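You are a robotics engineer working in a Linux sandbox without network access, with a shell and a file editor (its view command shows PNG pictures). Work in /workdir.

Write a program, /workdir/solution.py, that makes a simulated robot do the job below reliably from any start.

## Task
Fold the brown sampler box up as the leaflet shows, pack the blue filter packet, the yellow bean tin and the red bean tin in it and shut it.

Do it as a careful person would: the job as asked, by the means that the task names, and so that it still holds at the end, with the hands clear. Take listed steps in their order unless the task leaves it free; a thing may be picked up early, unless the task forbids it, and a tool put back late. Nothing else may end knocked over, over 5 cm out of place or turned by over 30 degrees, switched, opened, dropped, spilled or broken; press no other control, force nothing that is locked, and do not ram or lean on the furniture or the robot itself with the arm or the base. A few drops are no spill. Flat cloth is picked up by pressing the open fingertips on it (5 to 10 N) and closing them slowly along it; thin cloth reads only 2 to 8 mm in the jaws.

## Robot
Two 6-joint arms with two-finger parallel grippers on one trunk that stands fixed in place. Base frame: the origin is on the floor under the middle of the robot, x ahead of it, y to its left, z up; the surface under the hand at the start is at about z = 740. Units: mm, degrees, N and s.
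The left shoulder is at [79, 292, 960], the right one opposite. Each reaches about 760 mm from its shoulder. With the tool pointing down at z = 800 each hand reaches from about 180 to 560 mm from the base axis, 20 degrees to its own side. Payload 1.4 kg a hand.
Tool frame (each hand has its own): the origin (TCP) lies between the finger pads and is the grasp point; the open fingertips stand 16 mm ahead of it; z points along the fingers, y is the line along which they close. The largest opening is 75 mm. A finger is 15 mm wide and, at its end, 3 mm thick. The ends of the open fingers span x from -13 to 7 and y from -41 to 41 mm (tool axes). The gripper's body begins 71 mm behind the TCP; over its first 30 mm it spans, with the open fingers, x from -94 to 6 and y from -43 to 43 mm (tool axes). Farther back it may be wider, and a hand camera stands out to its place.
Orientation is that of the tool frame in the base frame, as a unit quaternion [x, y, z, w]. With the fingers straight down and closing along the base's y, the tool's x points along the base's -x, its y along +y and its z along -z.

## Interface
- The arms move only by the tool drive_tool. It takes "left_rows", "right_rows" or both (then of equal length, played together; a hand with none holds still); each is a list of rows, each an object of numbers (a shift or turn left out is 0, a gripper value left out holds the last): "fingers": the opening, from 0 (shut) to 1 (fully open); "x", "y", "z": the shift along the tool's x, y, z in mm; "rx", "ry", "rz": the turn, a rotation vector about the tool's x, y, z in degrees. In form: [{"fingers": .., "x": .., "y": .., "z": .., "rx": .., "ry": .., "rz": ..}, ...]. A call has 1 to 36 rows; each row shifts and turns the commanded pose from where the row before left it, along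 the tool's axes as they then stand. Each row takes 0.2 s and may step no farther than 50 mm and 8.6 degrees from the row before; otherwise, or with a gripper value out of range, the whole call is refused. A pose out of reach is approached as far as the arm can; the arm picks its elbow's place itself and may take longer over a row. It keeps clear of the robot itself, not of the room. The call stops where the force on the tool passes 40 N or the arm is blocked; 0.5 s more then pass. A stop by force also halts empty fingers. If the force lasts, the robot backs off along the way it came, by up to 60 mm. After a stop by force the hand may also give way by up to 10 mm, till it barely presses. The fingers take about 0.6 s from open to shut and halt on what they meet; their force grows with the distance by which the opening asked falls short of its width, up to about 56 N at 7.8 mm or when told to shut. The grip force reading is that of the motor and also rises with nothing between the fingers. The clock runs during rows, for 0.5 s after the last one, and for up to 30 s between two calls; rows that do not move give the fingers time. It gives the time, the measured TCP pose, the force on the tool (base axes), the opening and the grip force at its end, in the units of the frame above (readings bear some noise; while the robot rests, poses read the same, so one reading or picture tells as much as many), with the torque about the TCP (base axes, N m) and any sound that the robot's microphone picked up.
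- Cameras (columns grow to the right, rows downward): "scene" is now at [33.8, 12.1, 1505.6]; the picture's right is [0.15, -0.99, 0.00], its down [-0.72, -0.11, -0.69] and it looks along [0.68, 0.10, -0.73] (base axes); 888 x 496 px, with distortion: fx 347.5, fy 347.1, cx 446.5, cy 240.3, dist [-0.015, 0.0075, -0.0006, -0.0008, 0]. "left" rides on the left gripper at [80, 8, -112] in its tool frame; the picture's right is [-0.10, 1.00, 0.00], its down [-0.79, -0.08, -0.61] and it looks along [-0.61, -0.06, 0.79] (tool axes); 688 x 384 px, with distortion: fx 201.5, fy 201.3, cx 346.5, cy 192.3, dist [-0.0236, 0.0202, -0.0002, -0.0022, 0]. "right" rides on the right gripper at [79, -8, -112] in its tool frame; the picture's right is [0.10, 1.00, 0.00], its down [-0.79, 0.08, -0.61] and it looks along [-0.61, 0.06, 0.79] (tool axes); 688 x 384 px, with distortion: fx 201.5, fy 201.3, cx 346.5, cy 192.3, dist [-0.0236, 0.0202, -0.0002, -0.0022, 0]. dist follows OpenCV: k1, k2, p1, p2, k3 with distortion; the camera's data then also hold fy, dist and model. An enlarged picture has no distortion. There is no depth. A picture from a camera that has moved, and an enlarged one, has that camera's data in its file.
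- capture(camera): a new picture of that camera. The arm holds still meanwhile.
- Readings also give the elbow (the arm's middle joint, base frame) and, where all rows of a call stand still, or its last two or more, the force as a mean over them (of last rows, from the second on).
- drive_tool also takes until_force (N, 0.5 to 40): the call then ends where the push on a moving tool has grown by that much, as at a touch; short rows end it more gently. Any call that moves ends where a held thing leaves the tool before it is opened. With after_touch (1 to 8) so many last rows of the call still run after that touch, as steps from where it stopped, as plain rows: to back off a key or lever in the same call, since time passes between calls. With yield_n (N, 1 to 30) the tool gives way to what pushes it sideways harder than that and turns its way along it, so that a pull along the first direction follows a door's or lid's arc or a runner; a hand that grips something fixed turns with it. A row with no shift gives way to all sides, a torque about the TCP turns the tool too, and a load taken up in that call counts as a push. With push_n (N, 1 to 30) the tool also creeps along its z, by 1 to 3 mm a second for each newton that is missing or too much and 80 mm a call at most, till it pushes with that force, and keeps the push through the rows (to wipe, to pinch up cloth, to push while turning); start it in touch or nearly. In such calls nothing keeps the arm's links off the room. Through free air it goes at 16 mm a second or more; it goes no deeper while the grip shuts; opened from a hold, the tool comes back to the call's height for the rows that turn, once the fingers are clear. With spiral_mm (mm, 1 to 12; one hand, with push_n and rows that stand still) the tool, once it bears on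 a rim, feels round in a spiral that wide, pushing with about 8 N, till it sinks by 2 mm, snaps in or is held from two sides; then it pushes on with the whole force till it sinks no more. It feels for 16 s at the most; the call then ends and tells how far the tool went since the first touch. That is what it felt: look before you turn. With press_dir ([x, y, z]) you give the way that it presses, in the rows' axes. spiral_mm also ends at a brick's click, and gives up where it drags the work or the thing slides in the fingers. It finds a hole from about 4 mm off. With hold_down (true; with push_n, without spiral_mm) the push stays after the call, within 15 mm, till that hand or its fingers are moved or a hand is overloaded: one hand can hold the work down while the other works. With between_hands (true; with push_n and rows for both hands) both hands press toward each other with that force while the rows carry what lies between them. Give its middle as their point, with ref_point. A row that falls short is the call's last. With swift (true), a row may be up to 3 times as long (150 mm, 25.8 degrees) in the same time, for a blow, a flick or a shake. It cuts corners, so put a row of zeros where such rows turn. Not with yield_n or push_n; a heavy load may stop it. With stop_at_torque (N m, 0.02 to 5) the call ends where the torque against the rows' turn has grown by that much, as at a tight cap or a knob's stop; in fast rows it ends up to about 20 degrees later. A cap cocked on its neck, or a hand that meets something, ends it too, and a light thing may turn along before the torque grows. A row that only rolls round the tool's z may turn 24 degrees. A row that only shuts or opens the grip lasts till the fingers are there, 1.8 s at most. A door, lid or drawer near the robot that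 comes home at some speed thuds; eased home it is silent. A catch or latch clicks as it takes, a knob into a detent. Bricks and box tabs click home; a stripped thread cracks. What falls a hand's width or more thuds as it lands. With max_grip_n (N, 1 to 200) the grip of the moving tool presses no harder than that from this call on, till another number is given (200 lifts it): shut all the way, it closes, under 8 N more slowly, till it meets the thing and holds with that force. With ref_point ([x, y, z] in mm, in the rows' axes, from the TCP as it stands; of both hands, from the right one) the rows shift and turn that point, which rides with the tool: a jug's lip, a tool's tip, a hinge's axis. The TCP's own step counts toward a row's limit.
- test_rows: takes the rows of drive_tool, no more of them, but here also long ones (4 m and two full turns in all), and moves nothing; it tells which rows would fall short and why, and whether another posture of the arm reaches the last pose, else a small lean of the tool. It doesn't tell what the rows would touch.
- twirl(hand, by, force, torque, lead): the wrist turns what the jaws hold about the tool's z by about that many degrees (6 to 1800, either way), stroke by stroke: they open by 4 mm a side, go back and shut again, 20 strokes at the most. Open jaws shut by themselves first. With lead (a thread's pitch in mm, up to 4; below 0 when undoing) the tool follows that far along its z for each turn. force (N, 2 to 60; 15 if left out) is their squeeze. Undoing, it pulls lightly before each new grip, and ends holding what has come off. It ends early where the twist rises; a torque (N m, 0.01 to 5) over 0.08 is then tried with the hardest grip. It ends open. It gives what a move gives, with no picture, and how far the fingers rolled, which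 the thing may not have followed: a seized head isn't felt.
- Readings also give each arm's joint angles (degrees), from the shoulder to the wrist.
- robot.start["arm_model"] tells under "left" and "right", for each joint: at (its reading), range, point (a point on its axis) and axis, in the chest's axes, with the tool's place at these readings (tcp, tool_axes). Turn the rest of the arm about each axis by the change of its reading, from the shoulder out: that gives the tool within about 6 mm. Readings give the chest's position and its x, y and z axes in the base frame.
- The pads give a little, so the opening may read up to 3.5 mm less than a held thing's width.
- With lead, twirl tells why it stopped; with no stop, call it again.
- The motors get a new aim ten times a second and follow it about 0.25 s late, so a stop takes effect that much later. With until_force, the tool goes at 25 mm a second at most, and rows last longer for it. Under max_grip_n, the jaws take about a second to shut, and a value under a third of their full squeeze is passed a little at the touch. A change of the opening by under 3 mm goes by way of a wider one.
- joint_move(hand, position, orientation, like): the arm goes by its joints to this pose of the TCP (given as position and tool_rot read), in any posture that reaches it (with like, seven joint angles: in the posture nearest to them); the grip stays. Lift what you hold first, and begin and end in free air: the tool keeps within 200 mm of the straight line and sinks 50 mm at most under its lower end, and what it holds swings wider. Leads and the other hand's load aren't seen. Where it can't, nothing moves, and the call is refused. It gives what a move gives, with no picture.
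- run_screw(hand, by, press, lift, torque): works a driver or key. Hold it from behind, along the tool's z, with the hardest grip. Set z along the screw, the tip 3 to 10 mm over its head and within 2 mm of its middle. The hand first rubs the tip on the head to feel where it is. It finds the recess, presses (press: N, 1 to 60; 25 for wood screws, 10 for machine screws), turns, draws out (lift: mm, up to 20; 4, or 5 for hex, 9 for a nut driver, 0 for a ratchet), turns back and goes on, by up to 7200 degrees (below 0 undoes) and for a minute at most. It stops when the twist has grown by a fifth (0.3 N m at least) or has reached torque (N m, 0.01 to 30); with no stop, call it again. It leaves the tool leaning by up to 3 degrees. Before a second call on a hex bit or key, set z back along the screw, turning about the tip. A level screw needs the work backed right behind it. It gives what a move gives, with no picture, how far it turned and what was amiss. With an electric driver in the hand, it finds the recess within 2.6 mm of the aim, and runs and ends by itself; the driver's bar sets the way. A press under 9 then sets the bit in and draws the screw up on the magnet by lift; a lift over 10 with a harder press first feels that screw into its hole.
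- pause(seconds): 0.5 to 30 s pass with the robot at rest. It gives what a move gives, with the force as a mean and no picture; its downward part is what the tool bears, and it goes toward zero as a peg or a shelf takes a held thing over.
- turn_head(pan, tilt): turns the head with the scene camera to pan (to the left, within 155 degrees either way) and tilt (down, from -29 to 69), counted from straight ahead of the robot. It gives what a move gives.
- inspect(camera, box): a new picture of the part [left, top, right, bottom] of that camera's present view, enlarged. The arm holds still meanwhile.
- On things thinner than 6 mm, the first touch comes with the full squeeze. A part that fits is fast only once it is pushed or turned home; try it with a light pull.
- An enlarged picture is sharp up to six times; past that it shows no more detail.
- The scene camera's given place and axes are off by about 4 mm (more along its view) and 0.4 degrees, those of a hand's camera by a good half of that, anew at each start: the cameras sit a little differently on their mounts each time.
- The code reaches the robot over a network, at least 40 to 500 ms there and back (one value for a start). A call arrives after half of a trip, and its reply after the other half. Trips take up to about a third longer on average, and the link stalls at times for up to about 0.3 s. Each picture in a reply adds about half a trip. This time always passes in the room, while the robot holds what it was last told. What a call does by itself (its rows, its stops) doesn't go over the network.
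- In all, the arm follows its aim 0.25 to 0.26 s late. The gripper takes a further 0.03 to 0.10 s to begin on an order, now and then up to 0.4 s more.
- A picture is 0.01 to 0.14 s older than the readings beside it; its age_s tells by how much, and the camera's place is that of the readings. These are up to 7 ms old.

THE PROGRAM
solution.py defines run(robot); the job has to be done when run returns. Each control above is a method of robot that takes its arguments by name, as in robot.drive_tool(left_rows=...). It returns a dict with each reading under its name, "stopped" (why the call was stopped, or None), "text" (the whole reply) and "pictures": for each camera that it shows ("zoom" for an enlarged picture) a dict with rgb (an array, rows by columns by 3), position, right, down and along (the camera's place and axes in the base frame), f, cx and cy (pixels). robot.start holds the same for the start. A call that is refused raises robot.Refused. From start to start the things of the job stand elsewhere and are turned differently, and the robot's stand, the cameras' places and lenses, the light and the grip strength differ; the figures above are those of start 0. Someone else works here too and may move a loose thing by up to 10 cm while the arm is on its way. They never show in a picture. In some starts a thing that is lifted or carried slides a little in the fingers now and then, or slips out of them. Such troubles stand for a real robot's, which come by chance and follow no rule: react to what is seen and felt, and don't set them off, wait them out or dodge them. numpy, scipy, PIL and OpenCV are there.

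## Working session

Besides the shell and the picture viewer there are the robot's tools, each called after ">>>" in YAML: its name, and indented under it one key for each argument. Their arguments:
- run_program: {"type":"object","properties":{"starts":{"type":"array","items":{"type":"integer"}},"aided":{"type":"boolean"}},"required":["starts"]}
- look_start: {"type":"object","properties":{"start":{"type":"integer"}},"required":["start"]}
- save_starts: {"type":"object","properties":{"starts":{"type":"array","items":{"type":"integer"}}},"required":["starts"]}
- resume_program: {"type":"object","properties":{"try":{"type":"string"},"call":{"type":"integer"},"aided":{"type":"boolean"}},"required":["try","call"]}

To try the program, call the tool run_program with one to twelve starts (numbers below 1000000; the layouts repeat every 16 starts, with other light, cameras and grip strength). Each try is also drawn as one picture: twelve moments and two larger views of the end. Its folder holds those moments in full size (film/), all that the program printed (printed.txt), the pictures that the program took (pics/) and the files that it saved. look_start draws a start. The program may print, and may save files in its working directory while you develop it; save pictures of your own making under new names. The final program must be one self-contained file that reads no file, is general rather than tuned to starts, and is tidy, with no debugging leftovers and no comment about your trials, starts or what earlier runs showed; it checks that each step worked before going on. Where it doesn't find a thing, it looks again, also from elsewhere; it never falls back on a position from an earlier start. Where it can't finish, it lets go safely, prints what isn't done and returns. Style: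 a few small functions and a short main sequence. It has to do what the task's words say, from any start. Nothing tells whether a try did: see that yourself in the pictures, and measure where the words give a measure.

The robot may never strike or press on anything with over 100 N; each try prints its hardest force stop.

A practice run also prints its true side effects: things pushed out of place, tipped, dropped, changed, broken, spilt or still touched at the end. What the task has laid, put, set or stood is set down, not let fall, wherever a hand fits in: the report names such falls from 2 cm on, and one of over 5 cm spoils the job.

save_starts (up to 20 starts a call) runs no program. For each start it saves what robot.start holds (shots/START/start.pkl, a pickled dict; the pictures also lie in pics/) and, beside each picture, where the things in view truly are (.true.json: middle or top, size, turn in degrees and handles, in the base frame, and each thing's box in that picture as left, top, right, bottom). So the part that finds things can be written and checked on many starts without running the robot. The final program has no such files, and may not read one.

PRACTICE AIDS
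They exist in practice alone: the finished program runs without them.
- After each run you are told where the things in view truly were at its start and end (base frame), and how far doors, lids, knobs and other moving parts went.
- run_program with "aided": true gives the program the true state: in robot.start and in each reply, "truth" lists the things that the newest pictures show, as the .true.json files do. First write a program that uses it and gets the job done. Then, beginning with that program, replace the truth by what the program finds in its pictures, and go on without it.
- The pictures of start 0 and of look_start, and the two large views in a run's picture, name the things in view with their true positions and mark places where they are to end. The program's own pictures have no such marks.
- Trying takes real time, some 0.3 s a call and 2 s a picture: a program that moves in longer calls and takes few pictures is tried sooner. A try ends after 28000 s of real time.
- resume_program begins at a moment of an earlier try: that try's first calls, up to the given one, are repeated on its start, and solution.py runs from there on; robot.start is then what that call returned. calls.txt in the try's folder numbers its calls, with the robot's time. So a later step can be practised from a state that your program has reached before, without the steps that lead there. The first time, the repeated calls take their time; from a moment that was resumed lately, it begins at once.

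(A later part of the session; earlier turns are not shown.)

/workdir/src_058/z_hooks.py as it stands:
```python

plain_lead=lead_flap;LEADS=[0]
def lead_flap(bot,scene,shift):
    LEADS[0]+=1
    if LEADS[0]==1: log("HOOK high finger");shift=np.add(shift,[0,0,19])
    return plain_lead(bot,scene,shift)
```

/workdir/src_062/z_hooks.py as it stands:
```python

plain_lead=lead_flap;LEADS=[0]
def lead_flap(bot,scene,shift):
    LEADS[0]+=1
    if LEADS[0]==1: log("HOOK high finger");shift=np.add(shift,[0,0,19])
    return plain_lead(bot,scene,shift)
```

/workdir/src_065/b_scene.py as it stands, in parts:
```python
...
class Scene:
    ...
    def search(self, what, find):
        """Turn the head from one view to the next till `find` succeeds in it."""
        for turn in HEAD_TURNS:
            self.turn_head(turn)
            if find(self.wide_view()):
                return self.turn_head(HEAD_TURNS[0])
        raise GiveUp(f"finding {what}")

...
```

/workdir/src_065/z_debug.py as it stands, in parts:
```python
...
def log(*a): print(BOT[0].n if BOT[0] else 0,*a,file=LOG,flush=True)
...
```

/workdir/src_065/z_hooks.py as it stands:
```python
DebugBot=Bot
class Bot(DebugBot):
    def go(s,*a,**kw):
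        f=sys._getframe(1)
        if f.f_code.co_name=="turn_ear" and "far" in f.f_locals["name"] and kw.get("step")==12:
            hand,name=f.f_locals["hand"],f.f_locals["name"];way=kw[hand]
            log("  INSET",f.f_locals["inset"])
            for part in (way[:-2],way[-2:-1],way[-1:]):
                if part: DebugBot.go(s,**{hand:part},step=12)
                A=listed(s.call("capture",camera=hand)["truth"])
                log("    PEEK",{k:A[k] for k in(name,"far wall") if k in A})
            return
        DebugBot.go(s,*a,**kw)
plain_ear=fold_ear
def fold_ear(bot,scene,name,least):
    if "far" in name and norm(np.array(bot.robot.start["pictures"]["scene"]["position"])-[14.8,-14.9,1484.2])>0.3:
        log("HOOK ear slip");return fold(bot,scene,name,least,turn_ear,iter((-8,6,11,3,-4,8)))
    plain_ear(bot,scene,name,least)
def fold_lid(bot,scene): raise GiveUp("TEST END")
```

```bash
cd /workdir && cat > tmp/fw.py <<'E'
import sys,re
for r in sys.argv[3:]:
    L=open(f'runs/{sys.argv[1]}_start{r}/log.txt').read().split('\n')
    i=next(i for i,l in enumerate(L) if 'STEP locking the front wall 0' in l);print('==',r);n=0
    for j in range(i,len(L)-1):
        l=L[j]
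        if 'STEP' in l and 'front wall' not in l: break
        if 'STEP' in l:
            n+=1
            if n>int(sys.argv[2]): break
            print('--go',n)
        elif 'PEEK' in L[j+1] and ' .' in l:
            m=re.search(r'\.(\w+):(\d+) l tip \[(.*?)\] e \[(.*?)\] \S+ F \[(.*?)\] w (\S+) g (\S+)',l)
            f=lambda s:','.join('%.0f'%float(x) for x in s.split()[1:])
            print(' ',m[1][:5]+m[2],f(m[3]),'e',f(m[4]),'F',f(m[5]),'w',m[6],'g %.0f'%float(m[7]),re.sub(r"nw=\S+ |[{}':]",'',L[j+1].split('PEEK')[1]))
        elif re.search('TROUBLE|heard|HOOK',l): print(' ',l[4:90])
        elif 'SEE' in l: print('  SEE',' '.join(l.split()[2:5]),re.search('true.*?\|',l)[0])
E
python3 tmp/fw.py 067 2 2 4 5 9 1
```

```text
== 2
--go 1
  HOOK bad
  start1 96,55 e 0,0 F 3,3 w 19.8 g 0  fw=88 F=85 T=10 I=36
  bend_1 70,59 e -4,17 F 18,31 w 47.3 g 0  fw=88 F=91 T=14 I=49
  bend_2 72,52 e 0,0 F 0,16 w 37.5 g 0  fw=88 F=90 T=22 I=80
  TROUBLE stopped in row 9 (left hand): the force on the tool passed its limit at 41 N (
  SEE F=43 T=64 I=75 true  |
--go 2
  raise4 82,61 e -3,3 F 2,0 w 26.1 g 0  fw=88 F=90 T=11 I=46
  TROUBLE stopped in row 12 (left hand): the force on the tool passed its limit at 44 N 
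  SEE F=49 T=23 I=32 true  |
== 4
--go 1
  HOOK bad plain
  start1 94,59 e -1,3 F 3,3 w 20.2 g 0  fw=89 F=86 T=15 I=31
  bend_1 70,62 e -4,19 F 15,28 w 47.2 g 0  fw=88 F=91 T=20 I=42
  bend_2 73,49 e -4,26 F 3,32 w 37.0 g 0  fw=88 F=91 T=32 I=68
  latch7 78,53 e 0,0 F 1,15 w 31.7 g 0  fw=88 F=89 T=31 I=75
  TROUBLE stopped in row 3 (left hand): the force on the tool passed its limit at 44 N (
  SEE F=49 T=23 I=32 true  |
--go 2
  start2 97,56 e 2,0 F 2,3 w 20.0 g 0  fw=88 F=84 T=14 I=40
  start3 86,47 e -1,-1 F 3,10 w 24.9 g 3  fw=88 F=91 T=33 I=68
  bend_3 90,33 e 4,-6 F -1,7 w 39.0 g 3  fw=88 F=86 T=57 I=77
  catch3 75,21 e -1,-1 F 4,3 w 37.3 g 1  fw=88 F=88 T=56 I=85
  latch7 87,14 e -1,-2 F -4,-2 w 9.6 g 2  fw=88 F=90 T=60 I=118
  latch12 88,13 e 0,-3 F 3,-1 w 8.2 g 49  fw=88 F=90 T=61 I=119
  latch17 86,14 e -2,1 F -2,9 w 8.6 g 9  fw=88 F=90 T=61 I=119
  latch17 88,7 e -0,-3 F 0,12 w 9.3 g 10  fw=88 F=90 T=61 I=119
  latch17 87,19 e 0,-4 F -1,-5 w 12.7 g 2  fw=88 F=90 T=53 I=120
  latch12 89,17 e 1,1 F 1,1 w 8.4 g 28  fw=88 F=90 T=58 I=122
  latch17 90,16 e -0,-0 F 4,2 w 14.5 g 3  fw=88 F=90 T=55 I=120
  latch17 91,16 e 0,0 F 4,1 w 11.3 g 12  fw=88 F=90 T=58 I=121
  latch17 92,3 e 1,-6 F -3,15 w 12.3 g 10  fw=88 F=90 T=60 I=119
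  latch17 86,19 e 1,-4 F -3,0 w 16.4 g 2  fw=88 F=90 T=51 I=116
  latch12 88,21 e -0,5 F -3,7 w 8.2 g 54  fw=88 F=90 T=57 I=122
  latch17 88,17 e -3,0 F 3,1 w 13.9 g 3  fw=88 F=90 T=56 I=121
  latch17 90,17 e -1,1 F 4,2 w 11.1 g 21  fw=88 F=90 T=58 I=121
  latch17 94,9 e 3,-1 F -3,26 w 11.7 g 20  fw=88 F=90 T=60 I=119
  latch17 85,20 e 0,-3 F -4,-4 w 16.2 g 2  fw=88 F=90 T=51 I=117
  latch12 87,21 e -1,5 F -2,8 w 7.9 g 50  fw=88 F=90 T=57 I=122
  latch17 88,13 e 0,0 F -1,7 w 9.2 g 6  fw=88 F=90 T=60 I=120
  latch17 88,6 e -0,-3 F 0,15 w 9.2 g 11  fw=88 F=90 T=61 I=119
  latch17 87,19 e 0,-4 F 0,-5 w 11.6 g 6  fw=88 F=90 T=52 I=122
  latch20 90,92 e -1,-3 F -1,-1 w 44.5 g 0  fw=88 F=52 T=33 I=72
  SEE F=51 T=47 I=57 true F 52 T 33 I 72 |
== 5
--go 1
  HOOK bad plain
  start1 97,56 e 2,-0 F 4,3 w 20.1 g 0  fw=92 F=88 T=7 I=21
  bend_1 71,48 e -3,4 F 4,6 w 47.8 g 1  fw=92 F=90 T=19 I=69
  bend_2 75,26 e -2,3 F 2,3 w 37.2 g 1  fw=92 F=88 T=16 I=120
  latch7 87,18 e -1,3 F -2,2 w 12.0 g 16  fw=92 F=91 T=47 I=128
  latch12 88,18 e 0,3 F -3,2 w 8.2 g 49  fw=92 F=91 T=55 I=124
  latch17 87,18 e -1,6 F 0,12 w 9.5 g 7  fw=92 F=90 T=57 I=121
  latch17 87,11 e -1,1 F 0,16 w 9.4 g 11  fw=92 F=90 T=59 I=120
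  latch17 85,19 e -1,-3 F 1,0 w 13.6 g 3  fw=92 F=90 T=48 I=123
  latch12 88,18 e 0,2 F 1,2 w 8.1 g 54  fw=92 F=91 T=56 I=124
  latch12 88,18 e 0,2 F 1,3 w 8.1 g 53  fw=92 F=91 T=56 I=123
  latch12 88,18 e 0,2 F 1,3 w 8.1 g 53  fw=92 F=91 T=57 I=123
  latch17 86,18 e -2,6 F -1,10 w 9.1 g 7  fw=92 F=90 T=58 I=120
  latch17 87,11 e -1,2 F -1,17 w 9.1 g 11  fw=92 F=90 T=60 I=120
  latch17 86,21 e -0,-2 F 2,0 w 13.5 g 3  fw=92 F=90 T=48 I=124
  latch20 90,93 e -1,-2 F -1,-1 w 45.2 g 0  fw=92 F=52 T=33 I=72
  SEE F=50 T=50 I=56 true F 52 T 33 I 72 |
--go 2
  raise4 85,58 e 0,-1 F 1,-1 w 26.2 g 0  fw=92 F=85 T=33 I=72
  level2 87,34 e 0,-2 F 4,26 w 29.6 g 24  F 82.0, T 26.2, I 104.0
  catch3 77,20 e -1,2 F 4,1 w 34.2 g 1  fw=92 F=87 T=42 I=104
  latch7 88,14 e 0,-1 F 1,-3 w 10.2 g 8  fw=92 F=90 T=53 I=120
  latch12 89,14 e 1,-1 F -1,0 w 8.1 g 48  fw=92 F=91 T=56 I=123
  latch17 88,15 e -0,2 F -1,9 w 9.6 g 7  fw=92 F=90 T=58 I=120
  latch17 87,10 e -1,1 F -1,16 w 9.1 g 11  fw=92 F=90 T=60 I=120
  latch17 88,18 e 1,-5 F -1,-6 w 13.1 g 3  fw=92 F=90 T=48 I=124
  latch12 90,16 e 2,1 F 0,0 w 8.1 g 52  fw=92 F=91 T=56 I=123
  latch17 89,17 e -2,1 F 3,1 w 14.1 g 3  fw=92 F=90 T=53 I=122
  latch17 90,17 e -1,2 F -2,3 w 12.0 g 10  fw=92 F=90 T=57 I=122
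  latch17 93,8 e 2,-0 F -2,20 w 12.5 g 13  fw=92 F=90 T=60 I=120
  latch17 86,19 e 1,-3 F -3,-3 w 16.6 g 2  fw=92 F=90 T=49 I=124
  latch12 88,21 e 0,5 F -3,7 w 8.0 g 51  fw=92 F=91 T=56 I=123
  latch17 88,18 e -2,1 F 2,3 w 14.2 g 1  fw=92 F=90 T=54 I=121
  latch17 90,18 e -0,3 F 2,4 w 11.0 g 18  fw=92 F=91 T=58 I=122
  latch17 94,12 e 3,2 F -1,32 w 12.0 g 22  fw=92 F=90 T=60 I=120
  latch17 86,18 e 1,-4 F 0,-5 w 15.8 g 2  fw=92 F=90 T=49 I=120
  latch12 90,17 e 2,1 F -3,3 w 8.1 g 48  fw=92 F=91 T=56 I=123
  latch17 89,16 e 1,4 F 2,11 w 9.1 g 7  fw=92 F=90 T=59 I=120
  latch17 88,9 e 0,-0 F 1,17 w 9.2 g 11  fw=92 F=90 T=60 I=120
  latch17 89,18 e 2,-5 F 1,-6 w 11.2 g 7  fw=92 F=90 T=49 I=118
  latch20 90,94 e -1,-2 F 0,-1 w 45.3 g 0  fw=92 F=52 T=34 I=72
  SEE F=51 T=45 I=63 true F 52 T 34 I 72 |
== 9
--go 1
  HOOK bad plain
  start1 98,56 e 2,-2 F 3,2 w 19.9 g 0  fw=88 F=88 T=10 I=20
  bend_1 71,49 e -3,4 F 3,4 w 47.8 g 0  fw=88 F=90 T=23 I=66
  bend_2 75,26 e -2,2 F 1,3 w 37.2 g 2  fw=88 F=87 T=21 I=116
  latch7 91,17 e 3,0 F 4,-1 w 8.6 g 46  fw=89 F=91 T=54 I=124
  latch12 92,16 e 4,-0 F -1,-1 w 8.3 g 35  fw=89 F=91 T=57 I=122
  latch17 92,17 e 4,3 F 5,11 w 8.3 g 35  fw=89 F=90 T=58 I=122
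  latch17 92,18 e 4,7 F 3,26 w 8.4 g 35  fw=89 F=90 T=59 I=121
  latch17 90,19 e 3,-5 F -1,-5 w 13.3 g 3  fw=89 F=90 T=51 I=122
  latch12 92,17 e 4,0 F 0,2 w 8.4 g 33  fw=89 F=91 T=57 I=122
  latch12 92,17 e 4,0 F 1,3 w 8.5 g 33  fw=89 F=90 T=58 I=122
  latch12 92,17 e 4,0 F 1,2 w 8.5 g 33  fw=89 F=90 T=58 I=121
  latch17 90,20 e 2,6 F 0,17 w 8.5 g 33  fw=89 F=90 T=58 I=121
  latch17 91,17 e 3,7 F 2,28 w 8.5 g 33  fw=89 F=90 T=59 I=120
  latch17 88,24 e 1,-0 F -3,0 w 16.9 g 2  fw=89 F=90 T=49 I=121
  latch20 91,92 e -0,-3 F -1,-2 w 45.2 g 0  fw=88 F=52 T=33 I=71
  SEE F=50 T=49 I=56 true F 52 T 33 I 71 |
--go 2
  raise4 84,61 e 0,0 F 2,0 w 26.1 g 0  fw=88 F=85 T=33 I=71
  TROUBLE stopped in row 13 (left hand): the force on the tool passed its limit at 46 N 
  SEE F=50 T=46 I=57 true  |
== 1
--go 1
  HOOK bad
  start1 97,54 e 2,-1 F 3,2 w 20.0 g 0  fw=92 F=88 T=8 I=20
  bend_1 72,45 e -2,3 F 4,4 w 47.4 g 0  fw=92 F=90 T=22 I=69
  bend_2 75,25 e -2,3 F 1,4 w 37.1 g 1  fw=92 F=88 T=19 I=119
  latch7 85,19 e -3,5 F -1,5 w 13.6 g 20  fw=92 F=91 T=40 I=130
  latch12 88,17 e 0,3 F 2,0 w 8.2 g 56  fw=92 F=91 T=54 I=124
  latch17 86,18 e -2,7 F -1,13 w 9.6 g 9  fw=92 F=90 T=56 I=122
  latch17 87,5 e -1,-3 F -1,12 w 9.5 g 7  fw=92 F=90 T=58 I=121
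  latch17 86,16 e -0,-5 F -3,-7 w 13.8 g 3  fw=92 F=90 T=48 I=124
  latch12 88,17 e -0,3 F -3,3 w 8.1 g 56  fw=92 F=91 T=56 I=124
  latch17 87,16 e -3,1 F 4,0 w 14.8 g 4  fw=92 F=90 T=51 I=124
  latch17 89,16 e -2,2 F 4,2 w 13.1 g 8  fw=92 F=90 T=54 I=123
  latch17 91,6 e 0,-1 F -5,18 w 13.2 g 12  fw=92 F=90 T=58 I=121
  latch17 85,18 e 0,-3 F -2,-4 w 15.8 g 1  fw=92 F=90 T=46 I=122
  latch12 89,16 e 1,2 F -2,4 w 7.9 g 58  fw=92 F=91 T=56 I=124
  latch17 88,16 e -2,0 F 4,2 w 14.7 g 4  fw=92 F=90 T=51 I=123
  latch17 90,15 e -1,1 F 5,2 w 11.7 g 18  fw=92 F=91 T=56 I=123
  latch17 92,12 e 2,4 F -6,31 w 11.9 g 20  fw=92 F=90 T=59 I=120
  latch17 86,17 e 1,-4 F -3,-4 w 15.9 g 2  fw=92 F=90 T=48 I=121
  latch12 88,17 e 0,3 F -2,5 w 8.1 g 51  fw=92 F=91 T=56 I=123
  latch17 88,16 e -0,5 F 0,11 w 9.3 g 8  fw=92 F=90 T=58 I=121
  latch17 88,9 e -0,1 F 0,17 w 8.9 g 10  fw=92 F=90 T=60 I=120
  latch17 87,18 e 0,-3 F -1,0 w 13.7 g 2  fw=92 F=90 T=52 I=123
  latch20 90,93 e -1,-2 F 1,-1 w 45.5 g 0  fw=92 F=52 T=32 I=72
  SEE F=51 T=44 I=60 true F 52 T 32 I 72 |
--go 2
  raise4 84,59 e -1,1 F 3,1 w 26.0 g 1  fw=92 F=87 T=32 I=72
  TROUBLE stopped in row 13 (left hand): the force on the tool passed its limit at 44 N 
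  SEE F=51 T=43 I=60 true  |/workdir/tmp/fw.py:17: SyntaxWarning: invalid escape sequence '\|'
  elif 'SEE' in l: print('  SEE',' '.join(l.split()[2:5]),re.search('true.*?\|',l)[0])
```

```bash
cd /workdir && python3 tmp/fw.py 067 4 0 3 10 8 151 154 2>/dev/null | awk '/^==|^--|HOOK|TROUBLE|heard|SEE|level|catch|raise|bend|latch7/{print;n=0;next} {n++; if(n<=3) print}' | cut -c1-100; python3 tmp/fw.py 067 4 5 2>/dev/null | sed -n '/go 3/,$p' | awk '/^==|^--|HOOK|TROUBLE|heard|SEE|level|catch|raise|bend|latch7/{print;n=0;next} {n++; if(n<=3) print}'
```

```text
== 0
--go 1
  HOOK bad
  start1 98,54 e 3,-2 F 4,1 w 19.8 g 0  fw=87 F=87 T=19 I=9
  bend_1 71,48 e -3,4 F 4,6 w 48.0 g 1  fw=87 F=90 T=62 I=22
  bend_2 72,30 e -5,7 F 0,7 w 37.4 g 1  fw=90 F=90 T=98 I=31
  latch7 85,19 e -3,4 F 2,4 w 13.1 g 16  fw=88 F=90 T=72 I=101
  latch12 87,18 e -1,3 F 2,4 w 8.3 g 56  fw=88 F=90 T=71 I=110
    TEXT ['heard: click, click']
  latch17 87,13 e -1,1 F 0,7 w 9.4 g 5  fw=89 F=90 T=81 I=99
  latch20 92,94 e 1,-2 F -1,-2 w 45.4 g 0  fw=89 F=90 T=81 I=98
  SEE F=90 T=80 I=100 true F 90 T 81 I 98 |
== 3
--go 1
  HOOK bad
  start1 97,54 e 2,-1 F 3,3 w 20.0 g 0  fw=92 F=88 T=12 I=16
  bend_1 71,49 e -3,7 F 5,7 w 48.1 g 2  fw=92 F=90 T=44 I=37
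  bend_2 74,25 e -3,3 F 2,4 w 37.5 g 2  fw=91 F=89 T=80 I=55
  latch7 82,20 e -6,6 F -2,5 w 15.4 g 36  fw=91 F=90 T=76 I=92
  latch12 82,20 e -6,5 F 0,6 w 14.9 g 34  fw=91 F=90 T=75 I=94
  latch17 86,11 e -2,-0 F 2,6 w 9.5 g 19  fw=91 F=90 T=70 I=110
    TEXT ['heard: click, click']
  latch17 85,13 e -3,5 F -1,21 w 9.2 g 15  fw=91 F=90 T=80 I=100
  latch20 92,93 e 0,-2 F 0,-2 w 45.4 g 0  fw=91 F=90 T=80 I=99
  SEE F=90 T=80 I=100 true F 90 T 80 I 99 |
== 10
--go 1
  HOOK bad
  start1 96,55 e 0,-0 F 2,2 w 19.9 g 0  fw=88 F=86 T=21 I=19
  bend_1 70,62 e -4,19 F 18,31 w 47.3 g 0  fw=87 F=91 T=32 I=28
  bend_2 73,49 e -4,27 F 3,38 w 37.8 g 1  fw=87 F=91 T=61 I=36
  latch7 75,54 e 0,0 F -1,17 w 35.8 g 2  fw=87 F=90 T=66 I=33
  TROUBLE stopped in row 2 (left hand): the force on the tool passed its limit at 48 N (
  SEE F=49 T=80 I=101 true  |
--go 2
  raise4 82,60 e -3,1 F 3,-1 w 25.9 g 0  fw=88 F=89 T=39 I=19
  TROUBLE stopped in row 13 (left hand): the force on the tool passed its limit at 41 N 
  SEE F=53 T=20 I=31 true  |
--go 3
  start2 96,56 e 0,-0 F 3,2 w 20.1 g 0  fw=87 F=82 T=35 I=18
  start3 85,47 e -2,-1 F 1,8 w 24.5 g 3  fw=87 F=89 T=63 I=24
  bend_3 86,36 e 0,-2 F -1,10 w 24.8 g 4  fw=90 F=88 T=96 I=28
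  bend_6 74,24 e -1,2 F 3,4 w 37.3 g 2  fw=90 F=90 T=97 I=37
  latch7 88,18 e -0,2 F 1,5 w 9.9 g 3  fw=89 F=90 T=78 I=102
  latch12 88,18 e -0,3 F 1,5 w 8.8 g 58  fw=89 F=90 T=79 I=102
    TEXT ['heard: click, click']
  latch17 88,13 e -0,1 F 1,8 w 9.5 g 6  fw=89 F=90 T=81 I=99
  latch20 90,92 e -1,-3 F 0,-2 w 45.6 g 0  fw=89 F=90 T=81 I=98
  SEE F=90 T=74 I=104 true F 90 T 81 I 98 |
== 8
--go 1
  HOOK bad plain
  start1 97,54 e 2,-2 F 3,1 w 20.0 g 0  fw=88 F=89 T=21 I=8
  bend_1 70,63 e -4,20 F 15,28 w 47.6 g 0  fw=87 F=91 T=43 I=17
  bend_2 73,49 e -4,26 F 2,33 w 37.9 g 1  fw=87 F=91 T=77 I=17
  latch7 78,45 e 0,0 F 0,6 w 32.8 g 1  fw=90 F=90 T=92 I=17
  TROUBLE stopped in row 3 (left hand): the force on the tool passed its limit at 43 N (
  SEE F=50 T=81 I=101 true  |
--go 2
  raise4 84,60 e -1,0 F 2,-1 w 26.0 g 1  fw=88 F=88 T=51 I=7
  level2 87,37 e 0,1 F 5,23 w 29.0 g 8  F 90.8, T 90.2, I 11.9
  catch3 81,15 e -1,2 F -2,2 w 23.9 g 2  fw=90 F=89 T=97 I=61
  latch7 84,20 e -4,4 F -1,6 w 14.1 g 27  fw=89 F=90 T=73 I=98
  latch12 87,19 e -1,3 F -2,3 w 8.6 g 55  fw=88 F=90 T=70 I=110
    TEXT ['heard: click, click']
  latch17 88,14 e -0,1 F 3,7 w 9.8 g 5  fw=89 F=90 T=81 I=99
  latch20 92,92 e 0,-3 F 1,-1 w 45.4 g 0  fw=89 F=90 T=81 I=98
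  SEE F=89 T=80 I=100 true F 90 T 81 I 98 |
== 151
--go 1
  start2 97,53 e 2,-1 F 3,2 w 20.0 g 0  fw=87 F=88 T=11 I=17
  start3 87,46 e 0,-1 F 8,11 w 24.4 g 2  fw=86 F=92 T=54 I=21
  bend_3 86,45 e 0,8 F 15,24 w 25.1 g 4  fw=86 F=92 T=58 I=22
  catch3 74,22 e -3,2 F 0,4 w 38.1 g 2  fw=88 F=88 T=80 I=59
  latch7 85,18 e -3,4 F -4,5 w 8.9 g 31  fw=90 F=90 T=69 I=111
  latch12 86,17 e -2,3 F -3,4 w 8.7 g 34  fw=90 F=90 T=68 I=112
  latch17 85,18 e -3,8 F -2,15 w 8.7 g 34  fw=90 F=90 T=68 I=112
  latch17 88,16 e -0,8 F 1,27 w 8.7 g 34  fw=90 F=90 T=69 I=111
    TEXT ['heard: click, click']
  latch17 93,4 e 2,-3 F -3,18 w 13.0 g 12  fw=89 F=90 T=80 I=101
  latch20 91,93 e 0,-2 F 0,-1 w 44.5 g 0  fw=89 F=90 T=79 I=100
  SEE F=89 T=85 I=99 true F 90 T 79 I 100 |
== 154
--go 1
  start2 97,55 e 2,-1 F 4,1 w 19.8 g 0  fw=90 F=88 T=13 I=20
  start3 87,48 e 0,-0 F 5,11 w 24.6 g 2  fw=90 F=91 T=61 I=25
  bend_3 86,39 e -0,-0 F 0,10 w 23.6 g 4  fw=91 F=90 T=97 I=30
  bend_6 75,24 e -0,2 F 5,3 w 37.0 g 2  fw=90 F=90 T=98 I=37
  latch7 87,20 e -1,4 F -2,5 w 9.0 g 18  fw=90 F=90 T=70 I=110
  latch12 88,16 e 0,0 F 0,2 w 8.4 g 57  fw=88 F=90 T=72 I=108
    TEXT ['heard: click, click']
  latch17 89,14 e 1,1 F 2,7 w 9.2 g 6  fw=89 F=90 T=81 I=99
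  latch20 92,93 e 0,-2 F -1,-1 w 45.4 g 0  fw=89 F=90 T=81 I=98
  SEE F=90 T=80 I=99 true F 90 T 81 I 98 |
--go 3
  raise4 79,66 e -6,7 F 1,2 w 25.8 g 0  fw=92 F=88 T=39 I=58
  level2 77,60 e -10,24 F 8,34 w 25.1 g 0  F 90.6, T 97.4, I 58.0
  catch3 57,27 e -22,9 F -1,8 w 33.1 g 0  fw=91 F=89 T=82 I=82
  latch7 64,21 e -24,5 F -8,1 w 10.9 g 0  fw=91 F=88 T=75 I=87
  TROUBLE the inner wall does not go down
  SEE F=53 T=50 I=68 true  |
--go 4
  raise4 84,59 e -0,-0 F 2,-1 w 25.9 g 1  fw=91 F=86 T=52 I=68
  level2 87,35 e 1,-1 F 5,22 w 27.8 g 11  F 83.4, T 64.3, I 66.7
  catch3 79,14 e -4,-0 F 1,0 w 26.9 g 0  fw=91 F=88 T=68 I=91
  latch7 84,13 e -4,-2 F 3,-1 w 10.7 g 1  fw=91 F=90 T=70 I=108
  latch12 84,14 e -4,-2 F 0,1 w 8.6 g 38  fw=91 F=90 T=70 I=110
  latch17 83,16 e -5,4 F -4,12 w 8.6 g 38  fw=91 F=90 T=70 I=110
  latch17 84,15 e -4,6 F 0,27 w 8.5 g 38  fw=91 F=90 T=70 I=110
    TEXT ['heard: click, click']
  latch17 87,5 e -3,-3 F -4,19 w 11.5 g 13  fw=91 F=90 T=81 I=100
  latch20 92,91 e 1,-4 F -1,-1 w 44.8 g 0  fw=91 F=90 T=79 I=100
  SEE F=90 T=82 I=100 true F 90 T 79 I 100 |
```

```bash
cd /workdir && wc -l src/*.py && grep -n "^def \|^class \|^[A-Z_]* = " src/c_steps.py
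```

```text
  406 src/a_arm.py
  109 src/b_model.py
  214 src/b_scene.py
  201 src/b_sight.py
   96 src/b_truth.py
  823 src/c_steps.py
   69 src/z_debug.py
   48 src/z_hooks.py
 1966 total
3:DOWN = (0, 0, -1)
5:FLAPS = {"near wall": Flap(-86.5, -55, 180, 53), "far wall": Flap(86.5, -60, 0, 53),
10:def crease(box, flap):
15:def along(distance, angle):
20:def astride(frame, facing, point, roll=0, offset=0, depth=0, lean=0):
29:def hover(bot, scene, hand, pose, height):
37:def press_on(bot, scene, hand, pose, press, corner=TIP):
49:def hold(bot, scene, hand, spot, tilt):
58:def hold_front(bot, scene):
73:def slide(bot, scene, hand, place):
80:def stands_at(scene, place):
85:def move_over(bot, scene):
96:def has_strayed(bot, scene):
103:def in_place(action):
115:def best_facing(arm, poses):
120:def stance(arm, frame):
131:def rolling(flap, edge, width, most):
141:def pinch(bot, scene, name, flap, tilts):
168:def loosen(bot, scene, name, flap, angle=23):
175:def clamp(bot, scene, name, flap, facing):
204:def bring_home(bot, scene):
225:def overbend(bot, scene, flap, facing, spot, most, press, dwell):
245:def fold_wall(bot, scene, name, spot, most, press):
257:def fold_flap(bot, scene, name, facing, spot, most, dwell):
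273:EARS = {"far front ear": Ear("left", 1, 1, 1, -10, 145, -12, ((135, 8.5, 27, 1.4, 49), (155, None, 28, 1.4, 49))),
279:def at_ear(scene, ear, angle, width=None, z=25, force=0, radius=50):
289:def turn_ear(bot, scene, name, insets):
317:FRONT = Flap(0, 91.5, 90, 53)
320:def jaws(frame, point, tilt, width, finger, force=(0, 0)):
326:def over_front(scene, offset, tilt):
331:def under_front(frame, radius, angle, width):
336:def on_inner_wall(scene, offset, *stations):
354:def raise_front(bot, scene, offset):
366:def start_top(bot, scene, offset):
373:def bend_top(bot, scene, offset):
383:def raise_front_again(bot, scene, offset):
392:def catch_inner_wall(bot, scene, offset, top, inner):
399:def level_top(bot, scene, offset):
408:PLAIN_STROKE = ((14, 7.5, 6, 0, 6), (11, None, 16, 0, 12), (24, 13, 0, 0, 12))
409:TILTED_STROKE = ((19, 14, 0, -8, 12), (18, 0, 0, -8, 12), (11, None, 19, -8, 12), (24, 16, 0, 0, 12))
410:HARD_STROKE = ((19, 14, 0, -8, 19), (18, 0, 0, -8, 19), (12, None, 25, -8, 19), (24, 16, 0, 0, 12))
413:def latch_front(bot, scene, offset):
437:def roll_front(bot, scene):
462:def press_front(bot, scene):
470:def lock_front(bot, scene):
478:def front_stands(scene):
484:SLANT = (0, -sin(50), -cos(50))  # the way of the left fingers at the lid's flap
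487:def lid_frame(back, lid):
493:def lift_lid(bot, scene):
514:def behind_lid(scene, back, lid, gap=0, press=0):
524:def push_lid(bot, scene, to):
539:def raise_back(bot, scene):
549:def on_flap(scene, shift, lid, flap):
556:def lead_flap(bot, scene, shift):
570:def tuck_lid(bot, scene):
585:def press_lid(bot, scene, angle, press):
595:def shut_lid(bot, scene):
604:def lid_bend(scene):
608:def lid_shut(scene):
615:PLACES = {"blue filter packet": (-33, 30, 90), "yellow bean tin": (43, 28, 90), "red bean tin": (0, -40, 0)}
618:def grip_on(lean, tilt=0, offset=0):
624:PLAIN_GRIP = grip_on(-22)  # the wedge-shaped fingers stand evenly about their tips
627:def all_grips(name):
633:def room_at(bot, scene, name, pose):
641:def best_grasp(bot, scene, name, grips):
652:def draw_nearer(bot, scene, name):
670:def pick(bot, scene, name, grips):
695:def check_held(bot, name):
701:def put(bot, scene, name, place, grip):
713:def is_aside(bot, scene, name):
717:def set_aside(bot, scene, name):
731:def is_packed(scene, name):
737:def pack(bot, scene, name):
752:def repeat(bot, scene, what, done, action, *arguments, tries=4):
766:def fold(bot, scene, name, least, action, *arguments):
772:def fold_ear(bot, scene, name, least):
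777:def make_room(bot, scene):
783:def fold_tray(bot, scene):
794:def fold_lid(bot, scene):
803:def pack_and_shut(bot, scene):
813:def run(robot):
```

```bash
cd /workdir && cat src/z_hooks.py && cat tmp/fw.py
```

```text
MODES={(20.9, -8.1, 1488.6): 'old', (14.8, -14.9, 1484.2): 'old', (13.2, -15.2, 1482.9): '', (33.8, 12.1, 1505.6): 'bad', (24.1, 9.8, 1492.2): 'bad', (15.4, -5.5, 1483.2): 'bad', (13.3, -30.2, 1487.8): 'bad', (8.3, -20.7, 1480.3): 'bad', (22.1, 9.1, 1489.9): 'bad plain', (14.2, 18.5, 1484.4): 'bad plain', (22.3, -5.8, 1489.8): 'bad plain', (14.9, 10.6, 1483.4): 'bad plain'}

def mode(bot): return MODES[min(MODES,key=lambda k:norm(np.array(k)-bot.robot.start["pictures"]["scene"]["position"]))]
def peek(s,hand,*names):
    if MOCK: return
    A=listed(s.call("capture",camera=hand)["truth"]);log("    PEEK",{SHORT[k]:A[k] for k in names if k in A})
DebugBot=Bot
SPLIT=[False]
class Bot(DebugBot):
    def go(s,*a,**kw):
        f=sys._getframe(1)
        ear=f.f_code.co_name=="turn_ear" and f.f_locals["name"]=="far front ear" and "step" in kw
        if ear and kw["step"]==12 and SPLIT[0]:
            for part in kw["left"]: DebugBot.go(s,left=part,step=12);peek(s,"left","far front ear","far wall")
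            return
        if ear and "swing" in f.f_locals and kw["step"]==20: peek(s,"left","far front ear","far wall")
        DebugBot.go(s,*a,**kw)
        if ear: peek(s,"left","far front ear","far wall")
        if f.f_code.co_name=="level_top": peek(s,"left","front wall","wall top","inner wall")
plain_ear=fold_ear
def fold_ear(bot,scene,name,least):
    if name=="far front ear" and "old" in mode(bot):
        global hold
        new,h=EARS[name],hold
        EARS[name]=new._replace(most=120,end=EARS["far back ear"].end);hold=lambda b,s,hand,spot,t:h(b,s,hand,(0,-50,3),t)
        insets=iter((0,11,6))
        for i in range(3):
            if scene.bend(name)<79:
                log("HOOK old ear",i);SPLIT[0]=i==2;turn_ear(bot,scene,name,insets)
        EARS[name],hold,SPLIT[0]=new,h,False
    plain_ear(bot,scene,name,least)
plain_roll=roll_front
ROLLS=[0]
def roll_front(bot,scene):
    global start_top,bend_top,TILTED_STROKE,HARD_STROKE
    keep=start_top,bend_top,TILTED_STROKE,HARD_STROKE
    ROLLS[0]+=1
    if ROLLS[0]==1 and "bad" in mode(bot):
        log("HOOK",mode(bot))
        def start_top(bot,scene,offset):
            bot.go(left=[under_front(over_front(scene, offset, 50), 69, angle, 20.4) for angle in (52, 66, 80, 94)], step=12)
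        def bend_top(bot,scene,offset):
            bot.go(left=on_inner_wall(scene,offset,(8,20,8,48,.5,-2.2,0),(8,22,34,48,1,-2,0),(15,50,36,42,1,-3,-2),(25,70,36,30,1,-2,-3)),step=5)
            bot.go(left=on_inner_wall(scene,offset,(25,70,36,30,1,-2,-3),(50,88,43,0,2,0,-1.3),(70,70,43,0,2,0,-1.3)),step=5)
        if "plain" in mode(bot): TILTED_STROKE=HARD_STROKE=()
    try: plain_roll(bot,scene)
    finally: start_top,bend_top,TILTED_STROKE,HARD_STROKE=keep
def fold_lid(bot,scene): raise GiveUp("TEST END")
import sys,re
for r in sys.argv[3:]:
    L=open(f'runs/{sys.argv[1]}_start{r}/log.txt').read().split('\n')
    i=next(i for i,l in enumerate(L) if 'STEP locking the front wall 0' in l);print('==',r);n=0
    for j in range(i,len(L)-1):
        l=L[j]
        if 'STEP' in l and 'front wall' not in l: break
        if 'STEP' in l:
            n+=1
            if n>int(sys.argv[2]): break
            print('--go',n)
        elif 'PEEK' in L[j+1] and ' .' in l:
            m=re.search(r'\.(\w+):(\d+) l tip \[(.*?)\] e \[(.*?)\] \S+ F \[(.*?)\] w (\S+) g (\S+)',l)
            f=lambda s:','.join('%.0f'%float(x) for x in s.split()[1:])
            print(' ',m[1][:5]+m[2],f(m[3]),'e',f(m[4]),'F',f(m[5]),'w',m[6],'g %.0f'%float(m[7]),re.sub(r"nw=\S+ |[{}':]",'',L[j+1].split('PEEK')[1]))
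        elif re.search('TROUBLE|heard|HOOK',l): print(' ',l[4:90])
        elif 'SEE' in l: print('  SEE',' '.join(l.split()[2:5]),re.search('true.*?\|',l)[0])
```

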